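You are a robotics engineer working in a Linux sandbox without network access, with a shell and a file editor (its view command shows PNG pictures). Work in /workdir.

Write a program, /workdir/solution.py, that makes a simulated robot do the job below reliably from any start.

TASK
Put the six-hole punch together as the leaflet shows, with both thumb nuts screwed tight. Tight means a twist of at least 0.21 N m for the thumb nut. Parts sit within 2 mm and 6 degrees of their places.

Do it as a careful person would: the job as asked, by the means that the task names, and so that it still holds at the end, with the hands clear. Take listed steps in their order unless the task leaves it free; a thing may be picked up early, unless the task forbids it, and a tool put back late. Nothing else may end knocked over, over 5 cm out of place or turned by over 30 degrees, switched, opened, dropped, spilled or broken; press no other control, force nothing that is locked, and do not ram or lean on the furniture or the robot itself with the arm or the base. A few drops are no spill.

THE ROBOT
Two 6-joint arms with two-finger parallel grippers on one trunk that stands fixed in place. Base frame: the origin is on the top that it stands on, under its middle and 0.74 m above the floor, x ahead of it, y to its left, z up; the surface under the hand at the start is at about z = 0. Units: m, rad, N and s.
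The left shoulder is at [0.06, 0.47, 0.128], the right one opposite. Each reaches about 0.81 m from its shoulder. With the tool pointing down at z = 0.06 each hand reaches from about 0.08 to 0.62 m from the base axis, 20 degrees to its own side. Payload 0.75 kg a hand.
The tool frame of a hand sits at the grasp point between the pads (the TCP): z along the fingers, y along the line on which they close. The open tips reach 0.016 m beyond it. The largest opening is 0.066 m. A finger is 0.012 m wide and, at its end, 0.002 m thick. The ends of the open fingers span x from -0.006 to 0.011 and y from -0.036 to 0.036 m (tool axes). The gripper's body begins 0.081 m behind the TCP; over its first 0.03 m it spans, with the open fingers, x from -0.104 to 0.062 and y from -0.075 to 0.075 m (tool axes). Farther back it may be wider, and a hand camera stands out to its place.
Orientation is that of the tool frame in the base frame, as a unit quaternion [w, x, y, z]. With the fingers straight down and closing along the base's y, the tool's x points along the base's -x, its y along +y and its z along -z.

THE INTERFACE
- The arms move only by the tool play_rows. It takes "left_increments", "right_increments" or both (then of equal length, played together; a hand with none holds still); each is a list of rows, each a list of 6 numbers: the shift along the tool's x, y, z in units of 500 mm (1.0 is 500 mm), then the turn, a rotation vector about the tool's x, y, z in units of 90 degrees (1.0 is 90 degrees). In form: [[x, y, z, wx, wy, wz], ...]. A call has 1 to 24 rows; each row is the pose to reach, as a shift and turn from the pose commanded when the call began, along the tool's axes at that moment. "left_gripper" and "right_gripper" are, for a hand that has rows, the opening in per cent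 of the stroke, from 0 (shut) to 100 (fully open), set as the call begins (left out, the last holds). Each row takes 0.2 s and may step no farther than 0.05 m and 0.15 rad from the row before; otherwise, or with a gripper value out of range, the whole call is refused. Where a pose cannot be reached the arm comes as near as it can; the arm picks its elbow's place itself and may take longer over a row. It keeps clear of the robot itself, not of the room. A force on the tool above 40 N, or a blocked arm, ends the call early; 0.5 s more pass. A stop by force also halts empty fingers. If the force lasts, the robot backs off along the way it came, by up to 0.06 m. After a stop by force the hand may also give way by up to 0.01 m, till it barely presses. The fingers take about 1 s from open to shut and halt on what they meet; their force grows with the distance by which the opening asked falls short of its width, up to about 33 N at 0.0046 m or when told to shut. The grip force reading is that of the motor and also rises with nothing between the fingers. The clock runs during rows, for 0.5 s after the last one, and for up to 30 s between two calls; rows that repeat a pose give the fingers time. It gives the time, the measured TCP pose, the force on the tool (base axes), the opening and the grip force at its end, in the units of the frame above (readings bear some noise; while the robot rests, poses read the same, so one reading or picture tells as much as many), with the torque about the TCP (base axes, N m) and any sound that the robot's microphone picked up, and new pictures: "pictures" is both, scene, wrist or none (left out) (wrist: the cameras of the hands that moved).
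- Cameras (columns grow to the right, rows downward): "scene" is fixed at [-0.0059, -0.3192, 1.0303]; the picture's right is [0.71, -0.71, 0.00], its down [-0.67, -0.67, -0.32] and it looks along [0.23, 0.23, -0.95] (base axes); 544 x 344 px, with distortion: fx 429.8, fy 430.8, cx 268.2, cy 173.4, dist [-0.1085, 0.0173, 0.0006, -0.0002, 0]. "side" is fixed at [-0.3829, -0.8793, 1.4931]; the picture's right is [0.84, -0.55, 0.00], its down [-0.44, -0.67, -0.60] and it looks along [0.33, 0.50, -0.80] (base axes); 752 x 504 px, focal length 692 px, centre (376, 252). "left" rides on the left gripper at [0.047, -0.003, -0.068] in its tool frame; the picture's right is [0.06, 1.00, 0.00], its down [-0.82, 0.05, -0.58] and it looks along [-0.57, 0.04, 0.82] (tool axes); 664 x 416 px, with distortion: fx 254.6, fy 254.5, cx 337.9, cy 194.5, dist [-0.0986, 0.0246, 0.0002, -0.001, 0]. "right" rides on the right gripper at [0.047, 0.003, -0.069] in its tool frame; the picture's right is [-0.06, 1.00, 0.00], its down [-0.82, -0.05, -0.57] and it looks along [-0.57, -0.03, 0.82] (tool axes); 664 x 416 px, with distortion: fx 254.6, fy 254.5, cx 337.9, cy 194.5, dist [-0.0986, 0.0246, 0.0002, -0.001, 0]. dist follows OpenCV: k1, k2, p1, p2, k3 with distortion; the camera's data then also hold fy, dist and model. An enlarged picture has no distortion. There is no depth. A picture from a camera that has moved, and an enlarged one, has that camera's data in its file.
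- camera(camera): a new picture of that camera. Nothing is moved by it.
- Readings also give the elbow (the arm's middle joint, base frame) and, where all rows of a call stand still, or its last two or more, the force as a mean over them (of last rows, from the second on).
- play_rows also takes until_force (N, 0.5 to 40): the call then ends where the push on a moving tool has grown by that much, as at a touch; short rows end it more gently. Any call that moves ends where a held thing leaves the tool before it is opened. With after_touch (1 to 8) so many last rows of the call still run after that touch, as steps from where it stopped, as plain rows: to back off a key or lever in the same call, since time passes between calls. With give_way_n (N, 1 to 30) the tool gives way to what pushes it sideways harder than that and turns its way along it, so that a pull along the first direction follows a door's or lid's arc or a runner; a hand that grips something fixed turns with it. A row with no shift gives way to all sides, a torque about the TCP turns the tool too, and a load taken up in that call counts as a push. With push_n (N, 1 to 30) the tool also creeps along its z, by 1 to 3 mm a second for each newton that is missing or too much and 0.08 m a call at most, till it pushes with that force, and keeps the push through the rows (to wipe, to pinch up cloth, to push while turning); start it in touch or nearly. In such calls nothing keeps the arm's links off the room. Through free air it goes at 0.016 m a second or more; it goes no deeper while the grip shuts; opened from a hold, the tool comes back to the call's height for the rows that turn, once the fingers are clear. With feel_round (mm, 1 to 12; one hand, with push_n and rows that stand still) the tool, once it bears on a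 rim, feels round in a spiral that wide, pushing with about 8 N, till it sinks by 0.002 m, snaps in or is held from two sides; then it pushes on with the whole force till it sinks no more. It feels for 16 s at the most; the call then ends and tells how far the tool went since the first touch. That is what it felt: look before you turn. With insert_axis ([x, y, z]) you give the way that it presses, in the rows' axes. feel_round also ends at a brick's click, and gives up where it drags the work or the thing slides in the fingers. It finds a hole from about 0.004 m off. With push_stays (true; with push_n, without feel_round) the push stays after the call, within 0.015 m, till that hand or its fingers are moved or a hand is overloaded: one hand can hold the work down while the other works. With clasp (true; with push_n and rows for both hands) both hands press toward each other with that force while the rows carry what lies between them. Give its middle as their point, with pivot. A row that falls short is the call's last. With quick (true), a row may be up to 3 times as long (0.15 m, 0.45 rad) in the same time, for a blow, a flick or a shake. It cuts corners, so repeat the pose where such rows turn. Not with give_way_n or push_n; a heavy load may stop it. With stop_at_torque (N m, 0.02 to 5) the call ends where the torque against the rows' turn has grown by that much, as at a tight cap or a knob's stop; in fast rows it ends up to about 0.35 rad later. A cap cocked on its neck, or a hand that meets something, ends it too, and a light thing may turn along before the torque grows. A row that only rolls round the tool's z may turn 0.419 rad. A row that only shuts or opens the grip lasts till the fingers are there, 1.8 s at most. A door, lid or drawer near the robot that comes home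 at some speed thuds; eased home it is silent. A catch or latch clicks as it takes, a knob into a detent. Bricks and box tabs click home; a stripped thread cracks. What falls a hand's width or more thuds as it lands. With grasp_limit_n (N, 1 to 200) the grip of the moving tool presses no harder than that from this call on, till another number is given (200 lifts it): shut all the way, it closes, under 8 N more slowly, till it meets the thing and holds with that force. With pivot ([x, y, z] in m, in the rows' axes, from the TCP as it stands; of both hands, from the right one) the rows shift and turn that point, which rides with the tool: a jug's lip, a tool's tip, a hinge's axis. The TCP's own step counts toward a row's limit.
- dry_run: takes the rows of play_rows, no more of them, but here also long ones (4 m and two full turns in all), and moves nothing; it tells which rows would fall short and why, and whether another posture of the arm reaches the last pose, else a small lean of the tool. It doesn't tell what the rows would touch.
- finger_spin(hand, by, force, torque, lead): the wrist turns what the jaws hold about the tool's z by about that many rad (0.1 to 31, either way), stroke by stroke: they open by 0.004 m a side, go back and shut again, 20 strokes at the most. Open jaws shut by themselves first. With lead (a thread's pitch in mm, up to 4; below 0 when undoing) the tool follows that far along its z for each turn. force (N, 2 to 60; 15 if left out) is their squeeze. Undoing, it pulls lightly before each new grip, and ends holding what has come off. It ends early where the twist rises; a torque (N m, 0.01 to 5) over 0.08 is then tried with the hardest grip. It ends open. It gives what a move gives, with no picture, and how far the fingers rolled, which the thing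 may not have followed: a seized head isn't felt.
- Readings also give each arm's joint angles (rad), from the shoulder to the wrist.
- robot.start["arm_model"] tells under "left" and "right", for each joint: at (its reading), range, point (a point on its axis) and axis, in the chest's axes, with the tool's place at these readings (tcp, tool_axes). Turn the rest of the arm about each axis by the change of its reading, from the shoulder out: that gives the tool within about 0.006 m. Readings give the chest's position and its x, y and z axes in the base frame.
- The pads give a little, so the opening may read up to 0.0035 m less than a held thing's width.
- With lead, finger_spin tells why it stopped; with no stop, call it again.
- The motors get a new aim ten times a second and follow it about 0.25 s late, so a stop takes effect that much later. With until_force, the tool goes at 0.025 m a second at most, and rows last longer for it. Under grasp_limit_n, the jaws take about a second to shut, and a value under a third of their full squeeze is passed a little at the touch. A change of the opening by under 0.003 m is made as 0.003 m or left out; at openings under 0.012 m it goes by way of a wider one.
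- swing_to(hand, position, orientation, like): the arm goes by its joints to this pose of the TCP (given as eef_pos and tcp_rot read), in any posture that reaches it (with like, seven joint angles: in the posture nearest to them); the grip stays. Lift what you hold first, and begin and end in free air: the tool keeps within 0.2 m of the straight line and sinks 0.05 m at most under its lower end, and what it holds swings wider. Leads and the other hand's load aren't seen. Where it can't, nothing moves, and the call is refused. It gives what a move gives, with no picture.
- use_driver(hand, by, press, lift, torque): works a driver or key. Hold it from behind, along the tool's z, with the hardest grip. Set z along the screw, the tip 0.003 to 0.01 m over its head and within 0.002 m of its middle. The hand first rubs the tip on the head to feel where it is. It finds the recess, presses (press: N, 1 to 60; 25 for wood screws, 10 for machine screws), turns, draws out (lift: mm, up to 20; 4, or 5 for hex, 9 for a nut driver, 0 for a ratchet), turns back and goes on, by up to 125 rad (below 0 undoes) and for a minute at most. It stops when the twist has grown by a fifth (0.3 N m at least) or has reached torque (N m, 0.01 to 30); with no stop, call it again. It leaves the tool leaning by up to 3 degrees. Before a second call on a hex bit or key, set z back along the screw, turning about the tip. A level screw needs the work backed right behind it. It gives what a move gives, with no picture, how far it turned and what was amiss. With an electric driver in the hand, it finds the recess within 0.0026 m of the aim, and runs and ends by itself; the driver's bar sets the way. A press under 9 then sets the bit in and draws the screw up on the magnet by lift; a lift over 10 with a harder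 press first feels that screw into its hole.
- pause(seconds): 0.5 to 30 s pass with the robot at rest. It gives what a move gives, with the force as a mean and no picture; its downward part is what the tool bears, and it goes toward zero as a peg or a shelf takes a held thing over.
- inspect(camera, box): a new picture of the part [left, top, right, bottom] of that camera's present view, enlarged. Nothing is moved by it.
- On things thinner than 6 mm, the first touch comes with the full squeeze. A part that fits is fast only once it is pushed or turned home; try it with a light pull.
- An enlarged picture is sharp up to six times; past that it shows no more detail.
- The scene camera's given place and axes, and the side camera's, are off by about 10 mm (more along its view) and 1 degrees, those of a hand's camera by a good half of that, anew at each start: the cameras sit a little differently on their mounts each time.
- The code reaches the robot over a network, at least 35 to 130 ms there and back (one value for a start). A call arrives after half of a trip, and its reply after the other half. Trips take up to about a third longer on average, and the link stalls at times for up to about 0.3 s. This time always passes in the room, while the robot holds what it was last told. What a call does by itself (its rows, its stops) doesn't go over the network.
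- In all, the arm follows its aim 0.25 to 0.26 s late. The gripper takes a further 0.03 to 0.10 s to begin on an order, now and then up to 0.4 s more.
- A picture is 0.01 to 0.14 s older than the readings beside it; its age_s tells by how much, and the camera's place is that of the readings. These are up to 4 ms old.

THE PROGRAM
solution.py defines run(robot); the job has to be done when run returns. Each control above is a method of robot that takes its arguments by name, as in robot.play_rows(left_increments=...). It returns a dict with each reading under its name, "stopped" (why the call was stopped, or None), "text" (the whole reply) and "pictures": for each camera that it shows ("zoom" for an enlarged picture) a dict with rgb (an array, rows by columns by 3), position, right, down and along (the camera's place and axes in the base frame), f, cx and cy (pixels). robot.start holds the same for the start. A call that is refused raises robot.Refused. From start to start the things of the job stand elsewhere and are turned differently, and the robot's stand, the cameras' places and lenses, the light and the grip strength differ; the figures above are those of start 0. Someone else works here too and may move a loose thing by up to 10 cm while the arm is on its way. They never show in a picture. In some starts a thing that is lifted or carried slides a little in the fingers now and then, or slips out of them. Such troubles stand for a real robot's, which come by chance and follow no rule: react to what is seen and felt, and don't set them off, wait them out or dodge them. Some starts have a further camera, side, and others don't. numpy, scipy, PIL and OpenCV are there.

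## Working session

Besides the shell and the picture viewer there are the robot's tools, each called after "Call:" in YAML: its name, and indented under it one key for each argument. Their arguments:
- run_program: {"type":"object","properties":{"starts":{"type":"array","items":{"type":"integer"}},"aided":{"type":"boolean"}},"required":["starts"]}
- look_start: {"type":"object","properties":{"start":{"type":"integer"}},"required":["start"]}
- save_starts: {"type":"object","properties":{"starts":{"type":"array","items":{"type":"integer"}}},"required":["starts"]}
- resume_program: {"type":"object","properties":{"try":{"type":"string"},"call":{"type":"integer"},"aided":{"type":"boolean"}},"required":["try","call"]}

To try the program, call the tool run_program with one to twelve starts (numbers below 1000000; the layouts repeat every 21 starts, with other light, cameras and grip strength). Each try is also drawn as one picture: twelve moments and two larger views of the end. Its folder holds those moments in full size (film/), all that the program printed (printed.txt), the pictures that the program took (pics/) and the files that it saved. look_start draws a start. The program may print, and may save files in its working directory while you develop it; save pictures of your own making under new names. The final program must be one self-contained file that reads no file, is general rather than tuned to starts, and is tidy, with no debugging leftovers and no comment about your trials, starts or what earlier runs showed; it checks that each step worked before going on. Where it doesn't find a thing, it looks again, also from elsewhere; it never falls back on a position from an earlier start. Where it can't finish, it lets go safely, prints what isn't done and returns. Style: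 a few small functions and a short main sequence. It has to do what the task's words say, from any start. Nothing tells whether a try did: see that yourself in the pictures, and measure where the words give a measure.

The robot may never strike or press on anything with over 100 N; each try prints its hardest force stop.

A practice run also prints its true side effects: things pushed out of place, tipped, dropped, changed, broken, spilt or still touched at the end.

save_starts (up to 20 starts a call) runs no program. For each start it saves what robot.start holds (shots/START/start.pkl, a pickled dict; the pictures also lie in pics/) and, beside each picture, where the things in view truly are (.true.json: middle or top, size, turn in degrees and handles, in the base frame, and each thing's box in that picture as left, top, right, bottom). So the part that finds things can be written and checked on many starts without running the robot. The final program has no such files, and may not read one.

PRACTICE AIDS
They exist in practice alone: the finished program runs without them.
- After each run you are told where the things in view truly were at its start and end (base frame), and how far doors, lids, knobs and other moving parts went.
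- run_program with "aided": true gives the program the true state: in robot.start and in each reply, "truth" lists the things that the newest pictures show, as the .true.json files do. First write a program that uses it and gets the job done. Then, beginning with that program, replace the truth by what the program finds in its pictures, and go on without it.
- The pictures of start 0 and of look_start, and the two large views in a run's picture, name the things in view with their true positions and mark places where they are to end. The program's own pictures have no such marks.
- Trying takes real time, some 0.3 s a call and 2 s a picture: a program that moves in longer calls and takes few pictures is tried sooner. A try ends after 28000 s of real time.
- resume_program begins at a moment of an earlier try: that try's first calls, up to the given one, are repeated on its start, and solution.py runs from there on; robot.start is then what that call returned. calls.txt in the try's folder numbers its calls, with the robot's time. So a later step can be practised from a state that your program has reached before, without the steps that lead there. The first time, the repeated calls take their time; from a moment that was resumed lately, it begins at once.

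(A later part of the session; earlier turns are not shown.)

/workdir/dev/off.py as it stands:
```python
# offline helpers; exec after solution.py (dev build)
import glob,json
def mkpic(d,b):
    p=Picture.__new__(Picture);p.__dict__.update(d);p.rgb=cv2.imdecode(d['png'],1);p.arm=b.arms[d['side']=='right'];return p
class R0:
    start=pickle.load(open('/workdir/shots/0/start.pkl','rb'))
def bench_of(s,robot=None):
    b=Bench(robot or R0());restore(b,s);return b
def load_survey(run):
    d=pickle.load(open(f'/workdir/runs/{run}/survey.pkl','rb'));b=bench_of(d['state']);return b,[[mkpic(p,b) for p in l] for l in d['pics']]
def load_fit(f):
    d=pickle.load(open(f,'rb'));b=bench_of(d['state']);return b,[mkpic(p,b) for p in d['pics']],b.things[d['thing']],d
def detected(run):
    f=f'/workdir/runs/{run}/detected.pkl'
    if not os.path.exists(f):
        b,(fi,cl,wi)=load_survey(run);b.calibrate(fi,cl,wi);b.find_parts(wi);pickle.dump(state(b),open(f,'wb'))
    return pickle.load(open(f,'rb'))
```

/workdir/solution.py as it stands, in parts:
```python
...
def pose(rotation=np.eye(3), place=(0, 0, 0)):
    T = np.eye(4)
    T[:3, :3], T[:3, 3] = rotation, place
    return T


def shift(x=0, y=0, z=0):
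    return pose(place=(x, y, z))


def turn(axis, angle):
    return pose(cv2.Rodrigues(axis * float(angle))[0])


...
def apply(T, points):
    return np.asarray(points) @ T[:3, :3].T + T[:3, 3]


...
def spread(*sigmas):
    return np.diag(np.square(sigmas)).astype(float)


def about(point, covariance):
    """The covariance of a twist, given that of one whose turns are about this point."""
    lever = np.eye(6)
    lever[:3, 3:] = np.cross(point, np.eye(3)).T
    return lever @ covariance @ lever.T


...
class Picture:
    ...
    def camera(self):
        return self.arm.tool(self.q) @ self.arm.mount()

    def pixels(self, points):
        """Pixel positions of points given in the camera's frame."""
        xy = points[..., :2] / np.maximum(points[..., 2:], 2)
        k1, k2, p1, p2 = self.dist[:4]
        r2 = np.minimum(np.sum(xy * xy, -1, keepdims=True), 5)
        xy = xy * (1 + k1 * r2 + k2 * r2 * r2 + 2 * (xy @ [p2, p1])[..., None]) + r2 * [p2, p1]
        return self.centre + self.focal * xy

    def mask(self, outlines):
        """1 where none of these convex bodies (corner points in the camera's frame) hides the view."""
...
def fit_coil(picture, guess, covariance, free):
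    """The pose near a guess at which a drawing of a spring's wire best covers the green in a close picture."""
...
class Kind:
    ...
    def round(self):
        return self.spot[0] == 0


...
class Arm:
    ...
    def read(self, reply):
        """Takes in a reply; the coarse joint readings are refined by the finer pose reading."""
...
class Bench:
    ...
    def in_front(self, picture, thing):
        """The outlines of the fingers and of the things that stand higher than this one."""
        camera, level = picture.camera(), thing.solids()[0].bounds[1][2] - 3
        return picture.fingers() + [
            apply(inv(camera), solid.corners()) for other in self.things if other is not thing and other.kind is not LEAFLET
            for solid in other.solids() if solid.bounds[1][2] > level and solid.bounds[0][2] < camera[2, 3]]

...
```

```bash
cd /workdir; cat src/h_bench.py; cat src/a_geometry.py
```

```text
# ---------------------------------------------------------------- the bench and what is on it

# Tool poses of the left arm, mirrored for the right one: x, y, z, yaw, pitch and roll, the last three in degrees.
PARKED = (300, 380, 250, 30, 0, 0)
SURVEY_VIEWS = [(290, 360, 270, 90, 25, 0), (220, 170, 270, 90, 25, 0), (210, 130, 250, 90, 0, 0), (110, 200, 270, 0, 25, 0),
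                (370, 200, 250, 0, -15, 0), (330, 190, 250, 0, 0, 0), (280, 130, 270, 0, 25, 0)]
CALIBRATION_VIEWS = [(230, 40, 160, 0, 10, 0), (300, 80, 160, -50, 20, 0), (250, 20, 150, -90, 0, 10), (200, 60, 140, -30, -15, -15),
                     (300, 70, 140, 20, 5, 15), (270, 110, 150, 60, 0, -10), (250, 60, 140, 100, -10, 0), (270, 80, 160, 150, 5, -15)]
HALVES, FINGERTIPS = ((0, 0, 350, 219), (314, 0, 664, 219)), (182, 70, 494, 265)
COUNTS = {DIE: 1, GUIDE: 1, PRESS: 1, COLLAR: 2, NUT: 2, SPRING: 6, PIN: 6}
SURE = .6


def view_pose(arm, view, variation=0):
    """The tool pose of a view; with variation, one near it if that is in reach."""
    x, y, z, yaw, pitch, roll = view + variation * RANDOM.uniform(-1, 1, 6) * [25, 25, 0, 20, 4, 4]
    T = downward((x, y * arm.sign, z), *np.radians([-yaw * arm.sign, pitch, -roll * arm.sign]))
    return view_pose(arm, view) if variation and not allowed(arm.joints(T)) else T


def vacant(point, solids, things):
    return all(s.distance(point) > 0 for s in solids) and all(norm((point - t.middle)[:2]) > 11 for t in things)


def foot_guesses(pictures):
    """Where the foot may be; the robot's own bases are as grey as it is."""
    return [T for T in candidates(pictures, FOOT, table_grid(4), 10)
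            if all(solid.distance(T[:3, 3] + 5 * Z) > 35 for solid in ROBOT_BODY)][:3]


class Bench:
    """The arms, and the things as they were last seen."""

    def __init__(self, robot):
        self.arms = [Arm(robot, "left"), Arm(robot, "right")]
        self.things, self.focus, self.hints = [], 0 * Z, []

    def all(self, kind, fitted=None):
        return [t for t in self.things if t.kind is kind and fitted in (None, t.fitted)]

    def solids(self, *without):
        return ROBOT_BODY + [solid for thing in self.things if thing not in without for solid in thing.solids()]

    def surface(self, grid):
        """Lifts points of the table onto the boards, the foot and the bars."""
        for solid in (s for t in self.things if t.kind is not LEAFLET for s in t.solids() if not s.radius):
            top = solid.frame[2, 3] + solid.half[2]
            grid[(solid.distance(grid * [1, 1, 0] + Z * solid.frame[2, 3]) < 0) & (grid[..., 2] < top), 2] = top
        return grid

    def on_surfaces(self, T):
        """T, set on each of the surfaces that are near it."""
        heights = self.surface(arc(T[:3, 3] * [1, 1, 0], 8, ANY, 8)[:, :3])[:, 2]
        return [shift(z=z - T[2, 3]) @ T for z in np.unique(heights)]

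    def travel(self, arm, T, held=None, opening=None):
        """Takes the tool to a pose by a clear way, with the other arm parked."""
        self.park(self.other(arm))
        arm.parked = False
        self.move(arm, T, held, opening)

    def other(self, arm):
        return self.arms[arm is self.arms[0]]

    def park(self, arm):
        if not arm.parked:
            self.move(arm, view_pose(arm, PARKED))
        arm.parked = True

    def move(self, arm, T, held=None, opening=None):
        goal, balls = arm.joints(T), gripper_balls(max(arm.opening, opening or 0))
        if not np.isfinite(goal).all():
            raise Setback("a pose is out of reach")
        if held:
            balls = np.vstack([balls, held.balls(arm.tool(arm.q))])
        other = self.other(arm)
        hand = cylinder(120, 20, 400).moved(shift(*other.tool(other.q)[:3, 3]))
        waypoints = route(arm, goal, balls, self.solids(held) + [hand])
        grip = held and inv(arm.tool(arm.q)) @ held.pose
        arm.follow([q for last, q in zip([arm.q, *waypoints], waypoints) if q is goal or abs(q - last).max() > .01], opening=opening)
        arm.catch_up()
        if held:
            held.pose = arm.tool(arm.q) @ grip

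    def survey(self, arm, variation):
        pictures = []
        for view in SURVEY_VIEWS:
            self.travel(arm, view_pose(arm, view, variation), opening=66)
            pictures += [arm.zoom(half) for half in HALVES]
        return pictures

    def easy_views(self, poses):
        """The arms that can take these tool poses with room to spare; the easiest first, with some chance."""
        balls, solids = gripper_balls(66) + [0, 0, 0, 25], self.solids()
        options = ((merit(arm, T, 0, balls, solids) - arm.parked, arm, T) for arm, T in product(self.arms, poses))
        return [option[1:] for option in ranked(options, -6, .5)]

    def close_views(self, place):
        """Pictures of a place from close by, from sides that are picked anew each time."""
        views = self.easy_views([downward(place, *angles) @ shift(84, 0, -125)
                                 for angles in RANDOM.uniform((0, -.3), (2 * np.pi, .4), (24, 2))])
        pictures = []
        for arm, T in sorted(views[:12:4], key=lambda view: view[0].parked):
            self.travel(arm, T, opening=66)
            pictures.append(arm.look(cylinder(70, 0, 20).moved(shift(*place)).corners()))
        return pictures

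    def side_view(self, bar):
        """A picture of what stands on a bar, from low down at one side of it."""
        views = self.easy_views([bar.pose @ downward(Z * 28, side + yaw, pitch) @ shift(140, 0, -55) for side in (-np.pi / 2, np.pi / 2)
                                 for yaw, pitch in RANDOM.uniform((-.4, -.05), (.4, .15), (16, 2))])
        if not views:
            raise Setback(f"no hand can look at the {bar.kind.name} from the side")
        arm, T = views[0]
        self.travel(arm, T, opening=66)
        return arm.look(box(180, 30, 0, 59).moved(bar.pose).corners())

    def start(self, variation):
        """Looks the bench over, calibrates both arms on the foot and the bars, and finds the parts."""
        for arm in self.arms:
            arm.errors = np.zeros(18)
            arm.swing(arm.joints(view_pose(arm, PARKED)))
            arm.parked = True
        wide, close, fingers = [], [], []
        for arm in self.arms:
            for view, opening in zip(SURVEY_VIEWS, (24, 45, 62)):
                self.travel(arm, view_pose(arm, view), opening=opening)
                fingers.append(arm.zoom(FINGERTIPS))
            wide += self.survey(arm, variation)
            arm.wood = wood_colour([picture for picture in wide if picture.arm is arm])
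            for view in CALIBRATION_VIEWS:
                self.travel(arm, view_pose(arm, view, variation))
                close.append(arm.look())
        self.calibrate(fingers, close, wide)
        self.find_parts(wide)

    def look_again(self):
        """Finds the foot, the boards and all loose parts anew, with a close look at where the last trouble was."""
        pictures = self.close_views(self.focus * [1, 1, 0] + 20 * Z)
        for arm in sorted(self.arms, key=lambda arm: arm.parked):
            pictures += self.survey(arm, variation=1)
        foot = self.things[0].pose
        fits = [identify(pictures, FOOT, T) for T in [foot, *foot_guesses(pictures)]]
        found = max(fits, key=lambda f: f.quality).pose
        self.shift_punch(found @ turn(Z, np.pi * (found[:3, 0] @ foot[:3, 0] < 0)) @ inv(foot))
        self.things = [thing for thing in self.things if thing.fitted or thing.kind is LEAFLET]
        for kind in (PIN_BLOCK, PEG_BOARD):
            self.find(pictures, kind, 1)
        self.find_parts(pictures)

    def shift_punch(self, change):
        """Moves what is put together so far by the part of this change that lies in the table's plane."""
        foot = self.things[0].pose
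        change = foot @ twist(untwist(inv(foot) @ change @ foot) * [1, 1, 0, 0, 0, 1]) @ inv(foot)
        for thing in self.things:
            if thing.fitted:
                thing.pose = change @ thing.pose

    def calibrate_on_foot(self, fingers, close):
        for guess in foot_guesses(close):
            for arm in self.arms:
                arm.errors = np.zeros(18)
            calibration = Calibration(self.arms, [guess])
            for picture in fingers:
                calibration.sight(picture, lambda eye: finger_edges(picture.opening))
                calibration.adjust()
            for picture in close:
                calibration.sight(picture, FOOT.edges, 0)
                calibration.adjust()
            if all(sum(s[0].arm is arm and s[1] == 0 for s in calibration.sightings) >= 3 for arm in self.arms):
                return calibration
        raise Setback("the foot does not show clearly")

    def calibrate(self, fingers, close, wide):
        """Calibrates on the foot alone, and then once more on all large things that show."""
        calibration = self.calibrate_on_foot(fingers, close)
        self.things = [Thing(FOOT, calibration.poses[0], fitted=True)]
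        for kind in (PIN_BLOCK, PEG_BOARD, LEAFLET, GUIDE, DIE, PRESS):
            self.find(wide + close, kind, 1)
        marks = [thing for thing in self.things if thing.kind in (FOOT, DIE, GUIDE, PRESS, PIN_BLOCK)]
        calibration.poses = [thing.pose for thing in marks]
        calibration.adjust()
        calibration.sightings = [s for s in calibration.sightings if s[1] is None]
        for (k, thing), picture in product(enumerate(marks), close + wide):
            edges = Edges(picture, thing.kind.edges, thing.pose, picture.mask(picture.fingers()))
            if len(edges.uv) > .7 * edges.hidden:
                calibration.sight(picture, thing.kind.edges, k)
        calibration.adjust()
        for thing, T in zip(marks, calibration.poses):
            thing.pose = T

    def find_placed(self, pictures, kind):
        """The parts of a kind that show where the hints, which are given in the foot's frame, say that one may have been left."""
        seen, found = [], []
        for hint in (Thing(kind, self.things[0].pose @ hint.pose) for hint in self.hints if hint.kind is kind):
            result = identify_placed(pictures, kind, hint.pose, lambda picture: self.in_front(picture, hint))
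            seen.append(Thing(kind, result.pose, result.quality))
            note("  hint", kind.name, xyy(inv(self.things[0].pose) @ result.pose), result.quality)  # DEV
        for thing in sorted(seen, key=lambda thing: -thing.quality):
            if thing.quality > .45 and vacant(thing.middle, [], found + self.all(kind)):
                found.append(thing)
        return found

    def find(self, pictures, kind, count):
        """Adds the likeliest things of a kind that the pictures show where nothing else is known to be."""
        known, found = self.solids(), self.find_placed(pictures, kind)
        grid = self.surface(table_grid(1.5)) if kind.round else table_grid(4)
        for lying in (False, True) if kind in (SPRING, PIN) else (False,):
            for T in candidates(pictures, kind, grid, count + (12 if kind.round else 4), lying):
                sure = [thing for thing in found if thing.quality > SURE]
                if len(sure) < count and vacant(T[:3, 3] + Z * (8 if lying else kind.spot[2] - 2), known, sure):
                    result = max(((identify_lying if lying else identify)(pictures, kind, S)
                                  for S in (self.on_surfaces(T) if kind.round else [T])), key=lambda f: f.quality)
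                    thing = Thing(kind, result.pose, result.quality)
                    better = [other for other in found if other.quality > thing.quality]
                    if thing.quality > .35 and thing.pose[2, 3] > -5 and vacant(thing.middle, known, better):
                        found = [other for other in found if vacant(other.middle, [], [thing])] + [thing]
        self.things += sorted(found, key=lambda thing: -thing.quality)[:count]

    def find_parts(self, pictures):
        """Finds the parts that aren't known, and again after a closer look at the doubtful ones."""
        known = list(self.things)
        for again in (False, True):
            doubtful = [thing for thing in self.things if thing not in known and (thing.quality < SURE or thing.leaning)]
            for thing in doubtful:
                pictures = pictures + self.close_views(thing.middle)
            self.things = [thing for thing in self.things if thing not in doubtful]
            for kind, count in COUNTS.items():
                if len(self.all(kind)) < count and (doubtful or not again):
                    self.find(pictures, kind, count - len(self.all(kind)))

    def in_front(self, picture, thing):
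        """The outlines of the fingers and of the things that stand higher than this one."""
        camera, level = picture.camera(), thing.solids()[0].bounds[1][2] - 3
        return picture.fingers() + [
            apply(inv(camera), solid.corners()) for other in self.things if other is not thing and other.kind is not LEAFLET
            for solid in other.solids() if solid.bounds[1][2] > level and solid.bounds[0][2] < camera[2, 3]]

    def measure(self, picture, thing, doubt, held=None, model=None):
        """Fits a thing where it is expected; held is its pose in the tool's frame, if it is in the fingers."""
        def bare_edges(eye):
            edges = model(eye)
            return edges[abs(apply(held, edges[:, :3])[:, 1]) < picture.opening / 2 + (-.3 if thing.kind.round else 9)]

        outlines, model = self.in_front(picture, thing), model or thing.kind.edges
        if thing.kind is SPRING:
            return fit_coil(picture, thing.pose, doubt, picture.mask(outlines))
        if held is None:
            return fit([picture], model, thing.pose, doubt, lambda _: outlines)
        return fit([picture], bare_edges, thing.pose, doubt, lambda _: outlines[2 * len(FINGER_PARTS):])


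"""Puts the six-hole punch together with two arms and their hand cameras.

Lengths are in mm and angles in rad; a pose is a 4 x 4 matrix in the base frame.
"""
from copy import copy
from dataclasses import dataclass, replace
from functools import cached_property
from itertools import product

import cv2
import numpy as np
from numpy.linalg import inv, norm
from scipy.spatial.transform import Rotation

RANDOM = np.random.default_rng(0)
X, Y, Z = np.eye(3)


# ---------------------------------------------------------------- poses

def pose(rotation=np.eye(3), place=(0, 0, 0)):
    T = np.eye(4)
    T[:3, :3], T[:3, 3] = rotation, place
    return T


def shift(x=0, y=0, z=0):
    return pose(place=(x, y, z))


def turn(axis, angle):
    return pose(cv2.Rodrigues(axis * float(angle))[0])


def twist(v):
    return pose(cv2.Rodrigues(np.array(v[3:], float))[0], v[:3])


def untwist(T):
    return np.r_[T[:3, 3], Rotation.from_matrix(T[:3, :3]).as_rotvec()]


def apply(T, points):
    return np.asarray(points) @ T[:3, :3].T + T[:3, 3]


def unit(v):
    return v / (norm(v, axis=-1, keepdims=True) + 1e-12)


def spread(*sigmas):
    return np.diag(np.square(sigmas)).astype(float)


def about(point, covariance):
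    """The covariance of a twist, given that of one whose turns are about this point."""
    lever = np.eye(6)
    lever[:3, 3:] = np.cross(point, np.eye(3)).T
    return lever @ covariance @ lever.T


def downward(place, yaw, pitch=0, roll=0):
    """A tool pose with the fingers down; at yaw 0 the camera is on the robot's side of them."""
    return shift(*place) @ turn(Z, yaw) @ turn(Y, np.pi + pitch) @ turn(X, roll)


# ---------------------------------------------------------------- kinematics of one arm, from its shoulder

UPPER_ARM, FOREARM, HAND = np.array([59.55, 0, 300]), 300, 199.8
JOINT_AXES = (Z, Y, Y, Z, Y, Z)
LINKS = (0 * Z, UPPER_ARM, FOREARM * Z, 0 * Z, 0 * Z, HAND * Z)
LOWEST = np.array([-2.95, -1.7, .42, -2.9, .2, -2.95])
HIGHEST = np.array([2.95, 1.15, 2.95, 2.9, 2.1, 2.95])


def chain(q):
    """The frames at the shoulder and at the end of each link."""
    frames = [np.eye(4)]
    for axis, angle, link in zip(JOINT_AXES, q, LINKS):
        rotation = cv2.Rodrigues(axis * angle)[0]
        frames.append(frames[-1] @ pose(rotation, rotation @ link))
    return frames


def jacobian(q):
    frames = chain(q)
    axes = np.array([f[:3, :3] @ axis for f, axis in zip(frames, JOINT_AXES)])
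    levers = [frames[-1][:3, 3] - f[:3, 3] for f in frames[:6]]
    return np.vstack([np.cross(axes, levers).T, axes.T])


def inverse_kinematics(T):
    """Joint angles for a tool pose; not finite where it is out of reach."""
    wrist = T[:3, 3] - HAND * T[:3, 2]
    upper, crank = norm(UPPER_ARM), np.arctan2(UPPER_ARM[0], UPPER_ARM[2])
    cosine = (wrist @ wrist - upper ** 2 - FOREARM ** 2) / (2 * upper * FOREARM)
    if abs(cosine) > 1:
        return np.full(6, np.nan)
    bend = np.arccos(cosine)
    waist = np.arctan2(wrist[1], wrist[0])
    shoulder = (np.arctan2(norm(wrist[:2]), wrist[2]) - crank
                - np.arctan2(FOREARM * np.sin(bend), upper + FOREARM * cosine))
    M = (turn(Z, waist) @ turn(Y, shoulder + bend + crank)).T @ T
    return np.array([waist, shoulder, bend + crank, np.arctan2(M[1, 2], M[0, 2]),
                     np.arccos(np.clip(M[2, 2], -1, 1)), np.arctan2(M[2, 1], -M[2, 0])])


def allowed(q):
    return bool(np.all((q > LOWEST) & (q < HIGHEST)))
```

```bash
cd /workdir; export OMP_NUM_THREADS=1; cp -r src src_ctx9a; cat > dev/s40.py <<'EOF'
exec(open('/workdir/solution.py').read()); exec(open('/workdir/dev/off.py').read())
note=lambda *a:None
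tiles=[]
def draw(p,T,col,img):
    turns=np.linspace(0,2*np.pi,30)
    for z in (0,20):
        uv=p.pixels(apply(inv(p.camera())@T,np.c_[6.3*np.cos(turns),6.3*np.sin(turns),z+0*turns]))
        cv2.polylines(img,[np.int32(uv)],False,col,1)
for n in (588,660,725,794,877,940):
    b,P,t,d=load_fit(f'runs/019_start77/fits/{n:04d}_spring.pkl');p=P[0];T=t.pose
    G=d.get('guess',T)
    print(n,list(d.keys()) if n==588 else '', 'axis',T[:3,2].round(2),'mid',apply(T,Z*10).round(1),'xaxis',T[:3,0].round(2), 'q0',t.quality)
    free=p.mask(b.in_front(p,t))
    img=p.rgb.copy();draw(p,T,(255,0,0),img)
    best=None
    for name,cov,starts in (('asis',spread(1,3,3,.15,.02,.001),[0]),('wide',spread(1.5,3,3,.2,.25,.001),[0]),('multi',spread(1.5,3,3,.2,.2,.001),[-.35,.35])):
        for s in starts:
            G=T@shift(z=10)@turn(Y,s)@shift(z=-10)
            r=fit_coil(p,G,about(Z*10,cov),free)
            print('   ',name,s,'q %.2f'%r.quality,r.pose[:3,2].round(2),apply(r.pose,Z*10).round(1))
            if best is None or r.quality>best.quality: best=r
    draw(p,best.pose,(0,0,255),img)
    tiles.append(img)
from PIL import Image
Image.fromarray(np.vstack([np.hstack(tiles[:2]),np.hstack(tiles[2:4]),np.hstack(tiles[4:])])).save('v/a.png')
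EOF
time python3 dev/s40.py; cat dev/wrap.py | head -80
```

```text
588 ['state', 'pics', 'thing', 'cov', 'k', 'held', 'pose', 'quality'] axis [-0.12 -0.99 -0.02] mid [212.6 -74.7  50.6] xaxis [-0.01 -0.02  1.  ] q0 0.46153846153846156
    asis 0 q 0.39 [-0.12 -0.99 -0.05] [211.6 -81.4  53.9]
    wide 0 q 0.48 [-0.12 -0.95 -0.29] [212.3 -78.   52.1]
    multi -0.35 q 0.57 [-0.12 -0.94 -0.32] [212.4 -76.   50.6]
    multi 0.35 q 0.39 [-0.11 -0.99 -0.07] [211.6 -81.7  54.2]
660  axis [-0.25 -0.97 -0.03] mid [211.9 -75.3  50.6] xaxis [-0.   -0.03  1.  ] q0 0.3986013986013986
    asis 0 q 0.23 [-0.09 -0.99 -0.06] [211.6 -77.8  55.4]
    wide 0 q 0.23 [-0.09 -0.99 -0.07] [211.2 -79.   58.2]
    multi -0.35 q 0.60 [-0.12 -0.92 -0.37] [212.2 -75.2  49.8]
    multi 0.35 q 0.20 [-0.09 -0.91  0.41] [211.7 -77.4  55.7]
725  axis [-0.32 -0.95  0.  ] mid [211.4 -75.   50.5] xaxis [0. 0. 1.] q0 0.44755244755244755
    asis 0 q 0.19 [-0.13 -0.99  0.08] [211.2 -77.5  53.9]
    wide 0 q 0.19 [-0.12 -0.99  0.1 ] [211.1 -77.5  53.8]
    multi -0.35 q 0.59 [-0.12 -0.92 -0.36] [212.  -75.2  48.6]
    multi 0.35 q 0.17 [-0.15 -0.92  0.35] [211.7 -75.4  51.4]
794  axis [-0.39 -0.92  0.01] mid [210.1 -75.3  50.5] xaxis [0.01 0.01 1.  ] q0 0.40559440559440557
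    asis 0 q 0.27 [-0.12 -0.99 -0.05] [211.9 -75.2  52. ]
    wide 0 q 0.26 [-0.13 -0.99 -0.06] [211.7 -75.4  53.2]
    multi -0.35 q 0.66 [-0.12 -0.93 -0.35] [212.7 -74.1  48.2]
    multi 0.35 q 0.18 [-0.14 -0.89  0.44] [211.8 -75.1  53.3]
877  axis [-0.23  0.28  0.93] mid [212.2 -74.7  49.9] xaxis [ 0.68 -0.65  0.35] q0 0.5882352941176471
    asis 0 q 0.35 [-0.56 -0.23  0.8 ] [212.6 -74.1  49.9]
    wide 0 q 0.39 [-0.54 -0.28  0.8 ] [213.7 -75.6  46.3]
    multi -0.35 q 0.19 [-0.35  0.71  0.61] [213.4 -76.2  48.2]
    multi 0.35 q 0.40 [-0.53 -0.27  0.8 ] [213.1 -74.6  48.3]
940  axis [-0.    0.27  0.96] mid [211.7 -78.9  54. ] xaxis [-0.01  0.96 -0.27] q0 0.4536082474226804
    asis 0 q 0.34 [0.07 0.36 0.93] [211.8 -75.6  54.1]
    wide 0 q 0.34 [0.07 0.44 0.89] [212.1 -75.2  50.1]
    multi -0.35 q 0.37 [0.06 0.43 0.9 ] [212.3 -75.3  46. ]
    multi 0.35 q 0.30 [0.11 0.56 0.82] [212.2 -74.9  49.6]


# ================================================================ DEV WRAPPER
import pickle, time, traceback, os, sys
np.set_printoptions(precision=2, suppress=True, linewidth=200)
CALLS, PICS, FITS = [0], [], []
def note(*a):
    with open('log.txt', 'a') as f: print('%4d' % CALLS[0], *[round(float(x), 2) if isinstance(x, float) else x for x in a], file=f)
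def xyy(T): return np.r_[T[:3, 3], np.degrees(np.arctan2(T[1, 0], T[0, 0])), T[2, :2] * 1000].round(1)
def tw6(T): return (untwist(T) * [1, 1, 1, 1e3, 1e3, 1e3]).round(2)
class Spy:
    def __init__(s, robot): s.__dict__['r'] = robot; s.__dict__['last'] = None
    def __getattr__(s, k):
        v = getattr(s.r, k)
        if k in ('start', 'Refused'): return v
        def call(**a):
            CALLS[0] += 1; r = v(**a)
            if 'time' in r: s.__dict__['last'] = r
            extra = [l for l in r['text'].split('\n') if l.strip() and not l.startswith(('left', 'right', 'chest', 'time', 'stops so far')) and 'joints allow' not in l]
            if 'truth' in r:
                with open('truth.pkl', 'ab') as f: pickle.dump((CALLS[0], r['truth']), f)
            if k == 'dry_run' and 'short' in r['text']: note('  dry', r['text'][:200])
            if k not in ('camera', 'inspect', 'dry_run') and (extra or r.get('stopped')): note('  !', k, r.get('stopped'), str(extra)[:420])
            return r
        return call
_pinit = Picture.__init__
def _pi(s, data, arm):
    _pinit(s, data, arm); s.call = CALLS[0]
Picture.__init__ = _pi
def draw(pic, model, T, hidden_by=None, im=None):
    im = pic.rgb[:, :, ::-1].copy() if im is None else im
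    free = pic.mask((hidden_by or Picture.fingers)(pic)); e = Edges(pic, model, T, free)
    for c in cv2.findContours(free, cv2.RETR_LIST, cv2.CHAIN_APPROX_SIMPLE)[0]: cv2.polylines(im, [c], True, (255, 255, 0))
    if len(e.uv):
        o, f = e.offsets(pic.linear(), round(2 * np.median(e.tolerance))); o = o / e.tolerance
        for a, oo, ff in zip(e.uv, o, f): cv2.circle(im, tuple(np.rint(a * 8).astype(int)), 10, (0, 255, 0) if ff and abs(oo) < 1 else (0, 0, 255), -1, cv2.LINE_AA, 3)
    return im
KINDS = {k.name: k for k in list(globals().values()) if isinstance(k, Kind)}
def state(b): return dict(arms=[{k: v for k, v in a.__dict__.items() if k not in ('robot', 'lens')} | dict(lens_={k: v for k, v in a.lens.__dict__.items() if k not in ('arm', 'rgb')}) for a in b.arms], things=[(t.kind.name, {k: v for k, v in t.__dict__.items() if k != 'kind'}) for t in b.things], call=CALLS[0])
def restore(b, s):
    for a, d in zip(b.arms, s['arms']): a.__dict__.update(d); a.lens.__dict__.update(d.get('lens_', {}))
    b.things = []
    for n, d in s['things']: t = Thing(KINDS[n], None); t.__dict__.update(d); t.checked = d.get('checked', d.get('tight')); b.things.append(t)
def picdata(p): return {k: v for k, v in p.__dict__.items() if k not in ('arm', 'rgb')} | dict(side=p.arm.side, png=cv2.imencode('.png', p.rgb)[1])
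def wrap(owner, name):
    def deco(f):
        old = owner[name] if isinstance(owner, dict) else getattr(owner, name)
        def new(*a, **k): return f(old, *a, **k)
        owner.__setitem__(name, new) if isinstance(owner, dict) else setattr(owner, name, new)
    return deco
G = globals(); LASTFIT = []
@wrap(G, 'fit')
def _(old, pictures, model, guess, cov, hidden_by=Picture.fingers, **k):
    LASTFIT[:] = model, hidden_by
    return old(pictures, model, guess, cov, hidden_by, **k)
@wrap(Bench, 'measure')
def _(old, b, picture, thing, cov, *a, **k):
    pictures = [picture]; f = old(b, picture, thing, cov, *a, **k); n = '%04d_%s' % (pictures[0].call, thing.kind.name.split()[0])
    note('  fit', thing.kind.name, 'q', f.quality, tw6(inv(thing.pose) @ f.pose)); os.makedirs('fits', exist_ok=True)
    cv2.imwrite('fits/%s.jpg' % n, draw(pictures[0], SPRING.edges, f.pose) if thing.kind is SPRING else draw(pictures[0], LASTFIT[0], f.pose, LASTFIT[1]), [1, 93])
    pickle.dump(dict(state=state(b), pics=[picdata(p) for p in pictures], thing=b.things.index(thing), cov=cov, k=k, held=a[0] if a else None, pose=f.pose, quality=f.quality), open('fits/%s.pkl' % n, 'wb'))
    return f
@wrap(Bench, 'calibrate')
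def _(old, b, *P):
    pickle.dump(dict(state=state(b), pics=[[picdata(p) for p in l] for l in P]), open('survey.pkl', 'wb')); t = time.time(); old(b, *P)
    for a in b.arms: note('cal', a.side, a.errors * np.where(ERROR_SIGMAS < 1, 1000, 1), round(time.time() - t))
@wrap(Bench, 'find_parts')
def _(old, b, *a, **k):
    old(b, *a, **k)
    for kn in KINDS: note(' ', kn, *[str(xyy(t.pose)[:3 if t.kind.round else 4].round().astype(int)) + 'L' * bool(not t.upright) + 'T' * bool(t.leaning) + 'F' * bool(t.fitted) + '%d' % (100 * t.quality) for t in b.things if t.kind.name == kn])
@wrap(Arm, 'settle')
def _(old, a, T, tol, point=PINCH, hovering=False):
    c = CALLS[0]; r = old(a, T, tol, point, hovering); N = a.tool(a.q)
    if hovering: N = a.tool(a.dipped(apply(N, point)[2] - apply(T, point)[2]))
    note('  settle', CALLS[0] - c, apply(N, point) - apply(T, point), tw6(N @ inv(T))[3:].round()); return r
@wrap(Arm, 'play')
def _(old, a, commands, opening=None, step=40, **k):
    q0, c0 = a.q, a.command
    try: return old(a, commands, opening, step, **k)
    finally:
real	0m10.768s
user	0m10.531s
sys	0m0.184s
```

```bash
cd /workdir; cat src/c_parts.py src/d_arm.py; for d in runs/018_* runs/019_*; do echo -n "$(basename $d):$(grep -c Setback $d/printed.txt) "; done
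```

```text
# ---------------------------------------------------------------- the gripper

# Convex pieces that cover one finger in the pictures; in the tool frame, y counted outward from its pad.
FINGER_PARTS = [np.array([[6.5, -.7, 17], [-3, -.7, 17], [10.5, 4, 13], [14.5, 14, -8], [14.5, -.5, -8],
                          [-17, 2, -22], [-17, 20, -22]]),
                np.array([[14.5, 14, -8], [14.5, 0, -8], [-17, 2, -22], [-22, 0, -60], [24, 30, -50],
                          [24, 45, -40], [16, 45, -22], [0, 45, -62], [-15, 60, -55]])]
PINCH = np.array([2, 0, 11])
SIGHT_LINE = np.linspace([14, 0, -10, 3], [38, 0, -52, 3], 8)  # balls between the camera and the pinch


def finger_edges(opening):
    edges = []
    for a, b in (((5, 0, 16.1), (-1, -.1, 16)), ((-2.63, .22, 13), (-14.5, 3.55, -20)),
                 ((13.12, 12.59, -8), (9.17, 3.62, 12))):
        a, b = a + Y * opening / 2, b + Y * opening / 2
        edges += [line(a, b, COOL / 2 - LIGHT, 20), line(b * [1, -1, 1], a * [1, -1, 1], COOL / 2 - LIGHT, 20)]
    return np.vstack(edges)


def gripper_balls(opening):
    """Rows of [centre, radius] that cover the fingers, the camera, the body and the wrist."""
    balls = []
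    for back in (0, 3, 7, 12, 18, 25, 33, 42, 52, 63, 75):
        front, rear = 8.4 + .2 * back, min(-4, -1 - .38 * back)
        balls += [(x, side * (opening / 2 + y), 16 - back, .04 * back) for x in np.linspace(rear, front, 3)
                  for y in np.linspace(0, 2 + .44 * back, 2 + back // 20) for side in (1, -1)]
    balls += [(x, y, z, 8) for x, z in ((57, -63), (44, -72), (64, -74)) for y in (-16, 0, 16)]
    balls += [(x, y, -89, 10) for x in np.linspace(-98, 56, 12) for y in np.linspace(-69, 69, 11)]
    balls += [(x, y, -112, 15) for x, y in product((-92, -55, -18, 16, 50), (-63, -21, 21, 63))]
    return np.array(balls + [(0, 0, z, 55) for z in (-150, -200)])


# ---------------------------------------------------------------- the things

STUDS, POSTS = (-126, 126), (-83, 83)
PUNCHES = (-63.5, -44.5, -25.5, 25.5, 44.5, 63.5)
BOARD_SPOTS = list(product((0, 50), (-45, 0, 45)))
LEAN = turn(Y, np.radians(-60))


@dataclass(eq=False)
class Solid:
    """A box, or with a radius a cylinder, that stands upright in its frame."""
    frame: np.ndarray
    half: np.ndarray
    radius: float = 0

    @cached_property
    def bounds(self):
        return self.corners().min(0), self.corners().max(0)

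    def moved(self, T):
        return Solid(T @ self.frame, self.half, self.radius)

    def distance(self, points):
        beyond = abs(apply(inv(self.frame), points)) - self.half
        across = norm(np.maximum(beyond[..., :2], 0), axis=-1) + np.minimum(beyond[..., :2].max(-1), 0) - self.radius
        return np.hypot(np.maximum(across, 0), np.maximum(beyond[..., 2], 0)) + np.minimum(np.maximum(across, beyond[..., 2]), 0)

    def corners(self):
        rim = (arc(0 * Z, self.radius, ANY, 16)[:, :2] if self.radius else
               self.half[:2] * list(product(np.linspace(-1, 1, 2 + int(self.half[0] / 10)), (-1, 1))))
        return apply(self.frame, [(*xy, z) for xy in rim for z in (-self.half[2], self.half[2])])


def box(length, width, bottom, top, x=0):
    return Solid(shift(x, 0, (bottom + top) / 2), np.array([length, width, top - bottom]) / 2)


def cylinder(radius, bottom, top, x=0, y=0):
    return Solid(shift(x, y, (bottom + top) / 2), Z * (top - bottom) / 2, radius)


@dataclass(eq=False)
class Kind:
    """A sort of thing. Its frame lies in the middle of its underside, x along a bar and z along a round part."""
    name: str
    solids: list
    edges: callable
    likeness: callable
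    spot: tuple      # length, width and height of what shows from above; a round spot has no length
    grip: tuple = ()  # width between the pads, and height of the pinch

    @property
    def round(self):
        return self.spot[0] == 0


def grey(cool, green, light):
    return ramp(cool, .15, .3) * ramp(cool, .85, .65)


def steel(cool, green, light):
    return ramp(cool, .05, .45) * ramp(green, .12, .06)


def red(cool, green, light):
    return ramp(green, -.12, -.25)


def pale_wood(cool, green, light):
    return ramp(light, 0, .3) * ramp(green, 0, .03)


def ring(eye, inner, outer, bottom, top):
    face = Z * (top if eye[2] > (bottom + top) / 2 else bottom)
    return np.vstack([tube(eye, outer, bottom, top, ANY, (eye[2] > bottom, eye[2] < top)),
                      arc(face, outer, ANY, 36), arc(face, inner, ANY, 24)])


PIN_HEAD = cylinder(6, 31, 39)


def head_edges(eye):
    return np.vstack([tube(eye, 7, 30, 39.1, ANY), arc(Z * 40, 6.15, ANY, 28 * (eye[2] > 45))])


def below_head(eye):
    """Up to what heights a pin's shank and its shoulder show under its head."""
    return 29.5 - max(0, eye[2] - 30) / norm(eye[:2]) * np.array([4.6, 3.2])


def pin_edges(eye):
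    shank, shoulder = below_head(eye)
    return np.vstack([head_edges(eye), tube(eye, 2.6, 0, np.clip(shank, 0, 20), ANY, (shank > 0, False)),
                      tube(eye, 4, 23, max(shoulder, 23), ANY, (False, False))])


def post_edges(eye, x):
    return np.vstack([tube(eye - X * x, 4, 20, 55, ANY, (False, False)), arc(Z * 59, 2.8, ANY, 12)]) + x * np.eye(9)[0]


FOOT = Kind("foot", [box(310, 86, 0, 16), *(cylinder(4, 16, 58, x) for x in STUDS)],
            lambda eye: np.vstack([block(eye, 309, 85, 2.4, 16, COOL), block(eye, 145, 9, 16.9, 16.9, -LIGHT)]),
            grey, (310, 86, 16))
DIE = Kind("die plate", [box(284, 30, 0, 6)],
           lambda eye: np.vstack([block(eye, 284, 30.1, 6, 6, (COOL + LIGHT) / 2), holes(STUDS, 6, 4.2, 14), holes(PUNCHES, 6, 2.6)]),
           grey, (284, 30, 14), (30, 5.5))
GUIDE = Kind("guide bar", [box(284, 30, 0, 14), *(cylinder(4, 14, 59, x) for x in POSTS)],
             lambda eye: np.vstack([block(eye, 284, 29.8, .1, 13.9, COOL, True), holes(STUDS, 14, 4.4, 14), holes(PUNCHES, 11, 3),
                                    *(arc([x, 0, 14], 7.05, ANY, 12) for x in PUNCHES), *(post_edges(eye, x) for x in POSTS)]),
             lambda cool, green, light: ramp(cool, .65, .9), (284, 30, 20), (30, 6.5))
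PRESS = Kind("press bar", [box(190, 26, 0, 12), cylinder(20, 12, 35)],
             lambda eye: np.vstack([block(eye, 190, 25.8, .2, 11.8, RED), holes(POSTS, 12, 4.5, 14)]),
             red, (190, 26, 18), (40, 26))
COLLAR = Kind("spacer collar", [cylinder(11, 0, 8)], lambda eye: ring(eye, 4.4, 11, 0, 8), steel, (0, 22, 8), (22, 6.5))
NUT = Kind("thumb nut", [cylinder(14, 0, 15)], lambda eye: ring(eye, 4.35, 13.6, 5, 15),
           lambda cool, green, light: ramp(cool, -.2, -.4) * ramp(green, -.05, .05), (0, 28, 12), (28, 11))
SPRING = Kind("spring", [cylinder(6.5, 0, 20)], lambda eye: tube(eye, 6.21, .7, 19.3, GREEN),
              lambda cool, green, light: ramp(green, .1, .25) * ramp(cool, -.2, 0), (0, 14, 10), (13, 13))
PIN = Kind("pin", [cylinder(7, 30, 40), cylinder(2.6, 0, 30)], pin_edges, steel, (0, 13, 40), (14, 35))
PEG_BOARD = Kind("peg board", [box(150, 140, 0, 6), box(95, 140, 0, 10, 27.5), cylinder(3.5, 0, 12, -51, -35),
                               *(cylinder(3.5, 0, 17, *spot) for spot in BOARD_SPOTS)],
                 lambda eye: block(eye, 150, 140, 6, 8, LIGHT), pale_wood, (150, 140, 8))
PIN_BLOCK = Kind("pin block", [box(150, 140, 0, 6), box(95, 140, 0, 22, 27.5), cylinder(3.5, 0, 12, -51, 35)],
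                 lambda eye: np.vstack([block(eye - X * 27.5, 95, 140, 22, 22, LIGHT) + 27.5 * np.eye(9)[0],
                                        *(arc([*spot, 22], 3.2, -LIGHT, 10) for spot in BOARD_SPOTS)]),
                 pale_wood, (150, 140, 14))


def leaflet_edges(eye):
    """The dark panel with the view from above, and the red bar in it."""
    edges = np.vstack([block(eye, 50, 183, 0, 0, -LIGHT), block(eye, 15, 112, 0, 0, RED)])
    return np.c_[apply(LEAN @ shift(52.5), edges[:, :3]) - X * 26, apply(LEAN, edges[:, 3:6]), edges[:, 6:]]


LEAFLET = Kind("leaflet", [box(400, 424, -200, 1, 200).moved(shift(-26, 101) @ LEAN)], leaflet_edges,
               red, (112, 16, 45))

ROBOT_BODY = [cylinder(52, 0, 42), cylinder(47, 0, 75), cylinder(32, 0, 120), cylinder(18, 0, 900),
              *(cylinder(radius, 0, top, 60, y) for y in (470, -470) for radius, top in ((110, 10), (82, 48), (78, 170))),
              *(box(160, 110, 0, 75, -40).moved(shift(y=y)) for y in (470, -470))]


@dataclass(eq=False)
class Thing:
    kind: Kind
    pose: np.ndarray
    quality: float = 1
    fitted: bool = False
    checked: bool = False  # a nut has proved tight, or a spring or a pin has been seen in its seat from the side

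    @property
    def upright(self):
        return self.pose[2, 2] > .7

    @property
    def leaning(self):
        return self.kind.round and self.upright and self.pose[2, 2] < .995

    @property
    def middle(self):
        return apply(self.pose, Z * self.kind.solids[0].bounds[1][2] / 2)

    def solids(self):
        return [solid.moved(self.pose) for solid in self.kind.solids]

    def corners(self):
        return np.vstack([solid.corners() for solid in self.solids()])

    def balls(self, tool):
        """Its corners as balls that ride with a tool."""
        points = apply(inv(tool), self.corners())
        return np.c_[points, np.zeros(len(points))]


# ---------------------------------------------------------------- an arm

ERROR_SIGMAS = np.r_[.03, .02, .02, .07, .03, .05, 6, 6, 6, .012, .012, .012, 2.5, 2.5, 2.5, .003, .003, .003]
ROW_UNITS = np.r_[500, 500, 500, np.full(3, np.pi / 2)]
SOFTNESS = np.array([.7, .7, 1.5, 2.5, 2.5, 2.5]) / 1000


class Setback(Exception):
    """Something did not go as planned."""


TROUBLES = (Setback, ValueError)  # the second comes of a fit that finds nothing to hold on to


def slack(q):
    """How far each joint sags from its command, and how far round that its friction holds it."""
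    elbow, wrist = (frame[:2, 3] @ [np.cos(q[0]), np.sin(q[0])] for frame in chain(q)[2:4])
    sag = .003 + 18e-6 * elbow + 35e-6 * wrist
    return np.array([0, sag, .005, 0, .001, 0]), np.array([.003, .8 * sag, .007, .0035, .0035, .004])


def between(a, b, step=40):
    """Joint angles from a on to b, so many that the tool moves by a step at most from one to the next."""
    motions = np.array([jacobian(a + (b - a) * t) @ (b - a) for t in np.linspace(0, 1, 5)])
    count = int(max(norm(motions[:, :3], axis=1).max(), norm(motions[:, 3:], axis=1).max() * 320) / step) + 1
    return [a + (b - a) * (k + 1) / count for k in range(count)]


class Arm:
    """One arm. Its errors are six joint offsets, the twist of its camera's mount and that of its base."""

    def __init__(self, robot, side):
        self.robot, self.side = robot, side
        self.sign = 1 if side == "left" else -1
        self.shoulder = shift(60, 470 * self.sign, 128)
        self.errors = np.zeros(18)
        self.read(robot.start)
        self.command = self.q
        data = robot.start["pictures"][side]
        self.lens = Picture(data, self)
        camera = pose(np.c_[data["right"], data["down"], data["along"]], np.array(data["position"]) * 1000)
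        self.given_mount = twist(untwist(inv(self.tool(self.q)) @ camera))

    def tool(self, q):
        return self.shoulder @ twist(self.errors[12:]) @ chain(q + self.errors[:6])[-1]

    def mount(self):
        return self.given_mount @ twist(self.errors[6:12])

    def joints(self, T):
        return inverse_kinematics(inv(self.shoulder @ twist(self.errors[12:])) @ T) - self.errors[:6]

    def read(self, reply):
        """Takes in a reply; the coarse joint readings are refined by the finer pose reading."""
        self.opening, self.moment = reply[self.side + "_grip_width"] * 1000, reply[self.side + "_moment"][2]
        angles = np.array(reply[self.side + "_joint angles"])[[0, 1, 3, 4, 5, 6]]
        q = angles * [-self.sign, 1, 1, -self.sign, 1, -self.sign]
        T = self.shoulder @ chain(q)[-1]
        rotation = Rotation.from_quat(np.roll(reply[self.side + "_tcp_rot"], -1))
        gap = np.r_[np.array(reply[self.side + "_eef_pos"]) * 1000 - T[:3, 3],
                    (rotation * Rotation.from_matrix(T[:3, :3].T)).as_rotvec()]
        weights = 1 / np.r_[.05, .05, .05, 8e-4, 8e-4, 8e-4]
        rows = np.vstack([jacobian(q) * weights[:, None], np.eye(6) / 6e-4])
        self.q = q + np.linalg.lstsq(rows, np.r_[gap * weights, np.zeros(6)], rcond=None)[0]
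        return reply

    def rows(self, path):
        origin, rows = inv(chain(self.command)[-1]), [np.zeros(6)]
        for q in path:
            row = untwist(origin @ chain(q)[-1])
            rows.append(min(row, row - np.r_[0, 0, 0, 2 * np.pi * unit(row[3:])], key=lambda r: norm(r - rows[-1])))
        return {self.side + "_increments": (rows[1:] / ROW_UNITS).tolist()}

    def reaches(self, goals):
        """Whether the robot agrees to go through these joint angles; it keeps a distance from its own body."""
        path = [a + (b - a) * k / 4 for a, b in zip([self.command, *goals], goals) for k in (1, 2, 3, 4)]
        try:
            return "short" not in self.robot.dry_run(**self.rows(path))["text"]
        except self.robot.Refused:
            return True

    def play(self, commands, opening=None, step=40, **options):
        """Commands these joint angles one after the other; tells whether a twist that was waited for ended it."""
        path = [q for a, b in zip([self.command, *commands], commands) for q in between(a, b, step)]
        if opening is not None:
            options[self.side + "_gripper"] = float(np.clip(opening / .66, 0, 100))
        for piece in (path[k:k + 24] for k in range(0, len(path), 24)):
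            try:
                stopped = self.read(self.robot.play_rows(**self.rows(piece), **options))["stopped"]
            except self.robot.Refused as refusal:
                stopped = f"refused: {refusal}"
            self.command = piece[-1]
            if stopped and "stop_at_torque" in options and "torque" in stopped:
                self.swing(np.r_[self.command[:5], self.q[5]])
                return True
            if stopped:
                self.swing(self.q - slack(self.q)[0])
                raise Setback(f"the {self.side} arm was {stopped}")
        return False

    def roll(self, angle, opening=None, step=125, **options):
        """Gives the fingers a moment and turns the last joint alone to this angle."""
        return self.play([self.command, self.command, np.r_[self.command[:5], angle]], opening, step, **options)

    def swing(self, command):
        """Gives the command outright, where rows give it only as a change."""
        T = self.shoulder @ chain(command)[-1]
        like = np.insert(command * [-self.sign, 1, 1, -self.sign, 1, -self.sign], 2, 0)
        self.command = command
        try:
            self.read(self.robot.swing_to(hand=self.side, position=(T[:3, 3] / 1000).tolist(), like=like.tolist(),
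                                          orientation=np.roll(Rotation.from_matrix(T[:3, :3]).as_quat(), 1).tolist()))
        except self.robot.Refused:
            self.command = self.q - slack(self.q)[0]

    def catch_up(self):
        """Repeats the command outright if the joints are farther from it than their friction explains."""
        sag, friction = slack(self.q)
        if np.any(abs(self.q - self.command - sag) > friction + .008):
            self.swing(self.command)

    def follow(self, goals, extra=0, **options):
        """Goes through joint goals, leading each joint by its friction, and rests without that lead."""
        commands = []
        for last, goal in zip([self.q, *goals], goals):
            sag, friction = slack(goal)
            lead = friction * np.tanh((goal - last) / SOFTNESS) + extra - sag
            commands += [last + lead, goal + lead]
        self.play([*commands, commands[-1], commands[-1], goal - sag], **options)

    def glide(self, T, step=8, **options):
        """Moves the tool along a straight line."""
        start = self.tool(self.q)
        way = untwist(inv(start) @ T)
        count = 1 + int(norm(way[:3]) / 20)
        goals = [self.joints(start @ twist(way * (k + 1) / count)) for k in range(count)]
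        if not np.isfinite(goals).all():
            raise Setback("a pose is out of reach")
        self.follow(goals, step=step, **options)

    def settle(self, T, tolerances, point=PINCH, hovering=False):
        """Nudges the joints till a point of the tool is where pose T has it, or hovers where the shoulder alone takes it there."""
        goal, extra = self.joints(T), np.zeros((2, 6))
        motion = jacobian(goal)
        motion[:3] += np.cross(motion[3:].T, T[:3, :3] @ point).T
        if hovering:
            motion = motion - np.outer(motion[:, 1], motion[2] / motion[2, 1])
        motion = motion / np.array(tolerances)[:, None]
        misses = 0
        for _ in range(14):
            before, error = self.q, motion @ (goal - self.q)
            misses = (misses + 1) * (abs(error[:3] * tolerances[:3]).max() > 3)
            note("    err", error)  # DEV
            if abs(error).max() < 1:
                return
            if misses > 2:
                raise Setback(f"the {self.side} hand is blocked")
            step = np.linalg.lstsq(np.vstack([motion, np.eye(6) / .005]), np.r_[error, np.zeros(6)], rcond=None)[0]
            way, pushed = (np.int_(step > 0), np.arange(6)), np.tanh(abs(step) / SOFTNESS)
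            self.follow([before + step], extra[way] * pushed)
            extra[way] = np.clip(extra[way] + .7 * pushed * (before + step - self.q), -.015, .015)

    def dipped(self, drop):
        """The joint angles at which the shoulder alone has lowered the tool so far."""
        return self.q - np.eye(6)[1] * drop / jacobian(self.q)[2, 1]

    def rise(self, height):
        """Goes straight up, or as straight as the reach allows."""
        T = self.tool(self.q)
        if allowed(self.joints(shift(z=height) @ T)):
            self.glide(shift(z=height) @ T)
        else:
            self.follow([self.dipped(-height)], step=8)

    def sway(self, goal, swing):
        """Goes slowly to a joint goal while the three wrist joints circle by these angles."""
        sag, friction = slack(goal)
        lead = friction * np.tanh((goal - self.q) / SOFTNESS) * [1, .6, 1, 1, 1, 1] - sag
        t = np.linspace(0, 1, 22)[:, None]
        path = self.q + t * (goal - self.q) + lead
        path[:, 3:] += swing * np.sin(2 * np.pi * t * [4, 4, 5.5] + [0, np.pi / 2, 0])
        self.play([*path, goal + lead, goal - sag])

    def grip(self, opening, **options):
        self.play([self.command] * 4, opening, **options)

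    def look(self, points=None):
        """A picture: of the whole view, or enlarged round these points."""
        if points is None:
            return Picture(self.robot.camera(camera=self.side)["pictures"][self.side], self)
        uv = self.lens.pixels(apply(inv(self.tool(self.q) @ self.mount()), points))
        half = np.clip(max((np.ptp(uv, axis=0) + 40) / self.lens.size), .2, 1) * self.lens.size / 2
        middle = np.clip((uv.min(0) + uv.max(0)) / 2, half, self.lens.size - half)
        return self.zoom(np.r_[middle - half, middle + half])

    def zoom(self, frame):
        return Picture(self.robot.inspect(camera=self.side, box=[int(v) for v in frame])["pictures"]["zoom"], self)


018_start43:0 018_start44:0 018_start45:0 018_start46:9 018_start48:1 018_start50:2 018_start53:1 018_start54:2 018_start55:6 018_start57:9 018_start58:1 018_start61:0 019_start63:0 019_start66:0 019_start67:1 019_start68:0 019_start70:1 019_start72:1 019_start73:1 019_start76:2 019_start77:9 019_start78:2 019_start80:3 019_start81:0 
```

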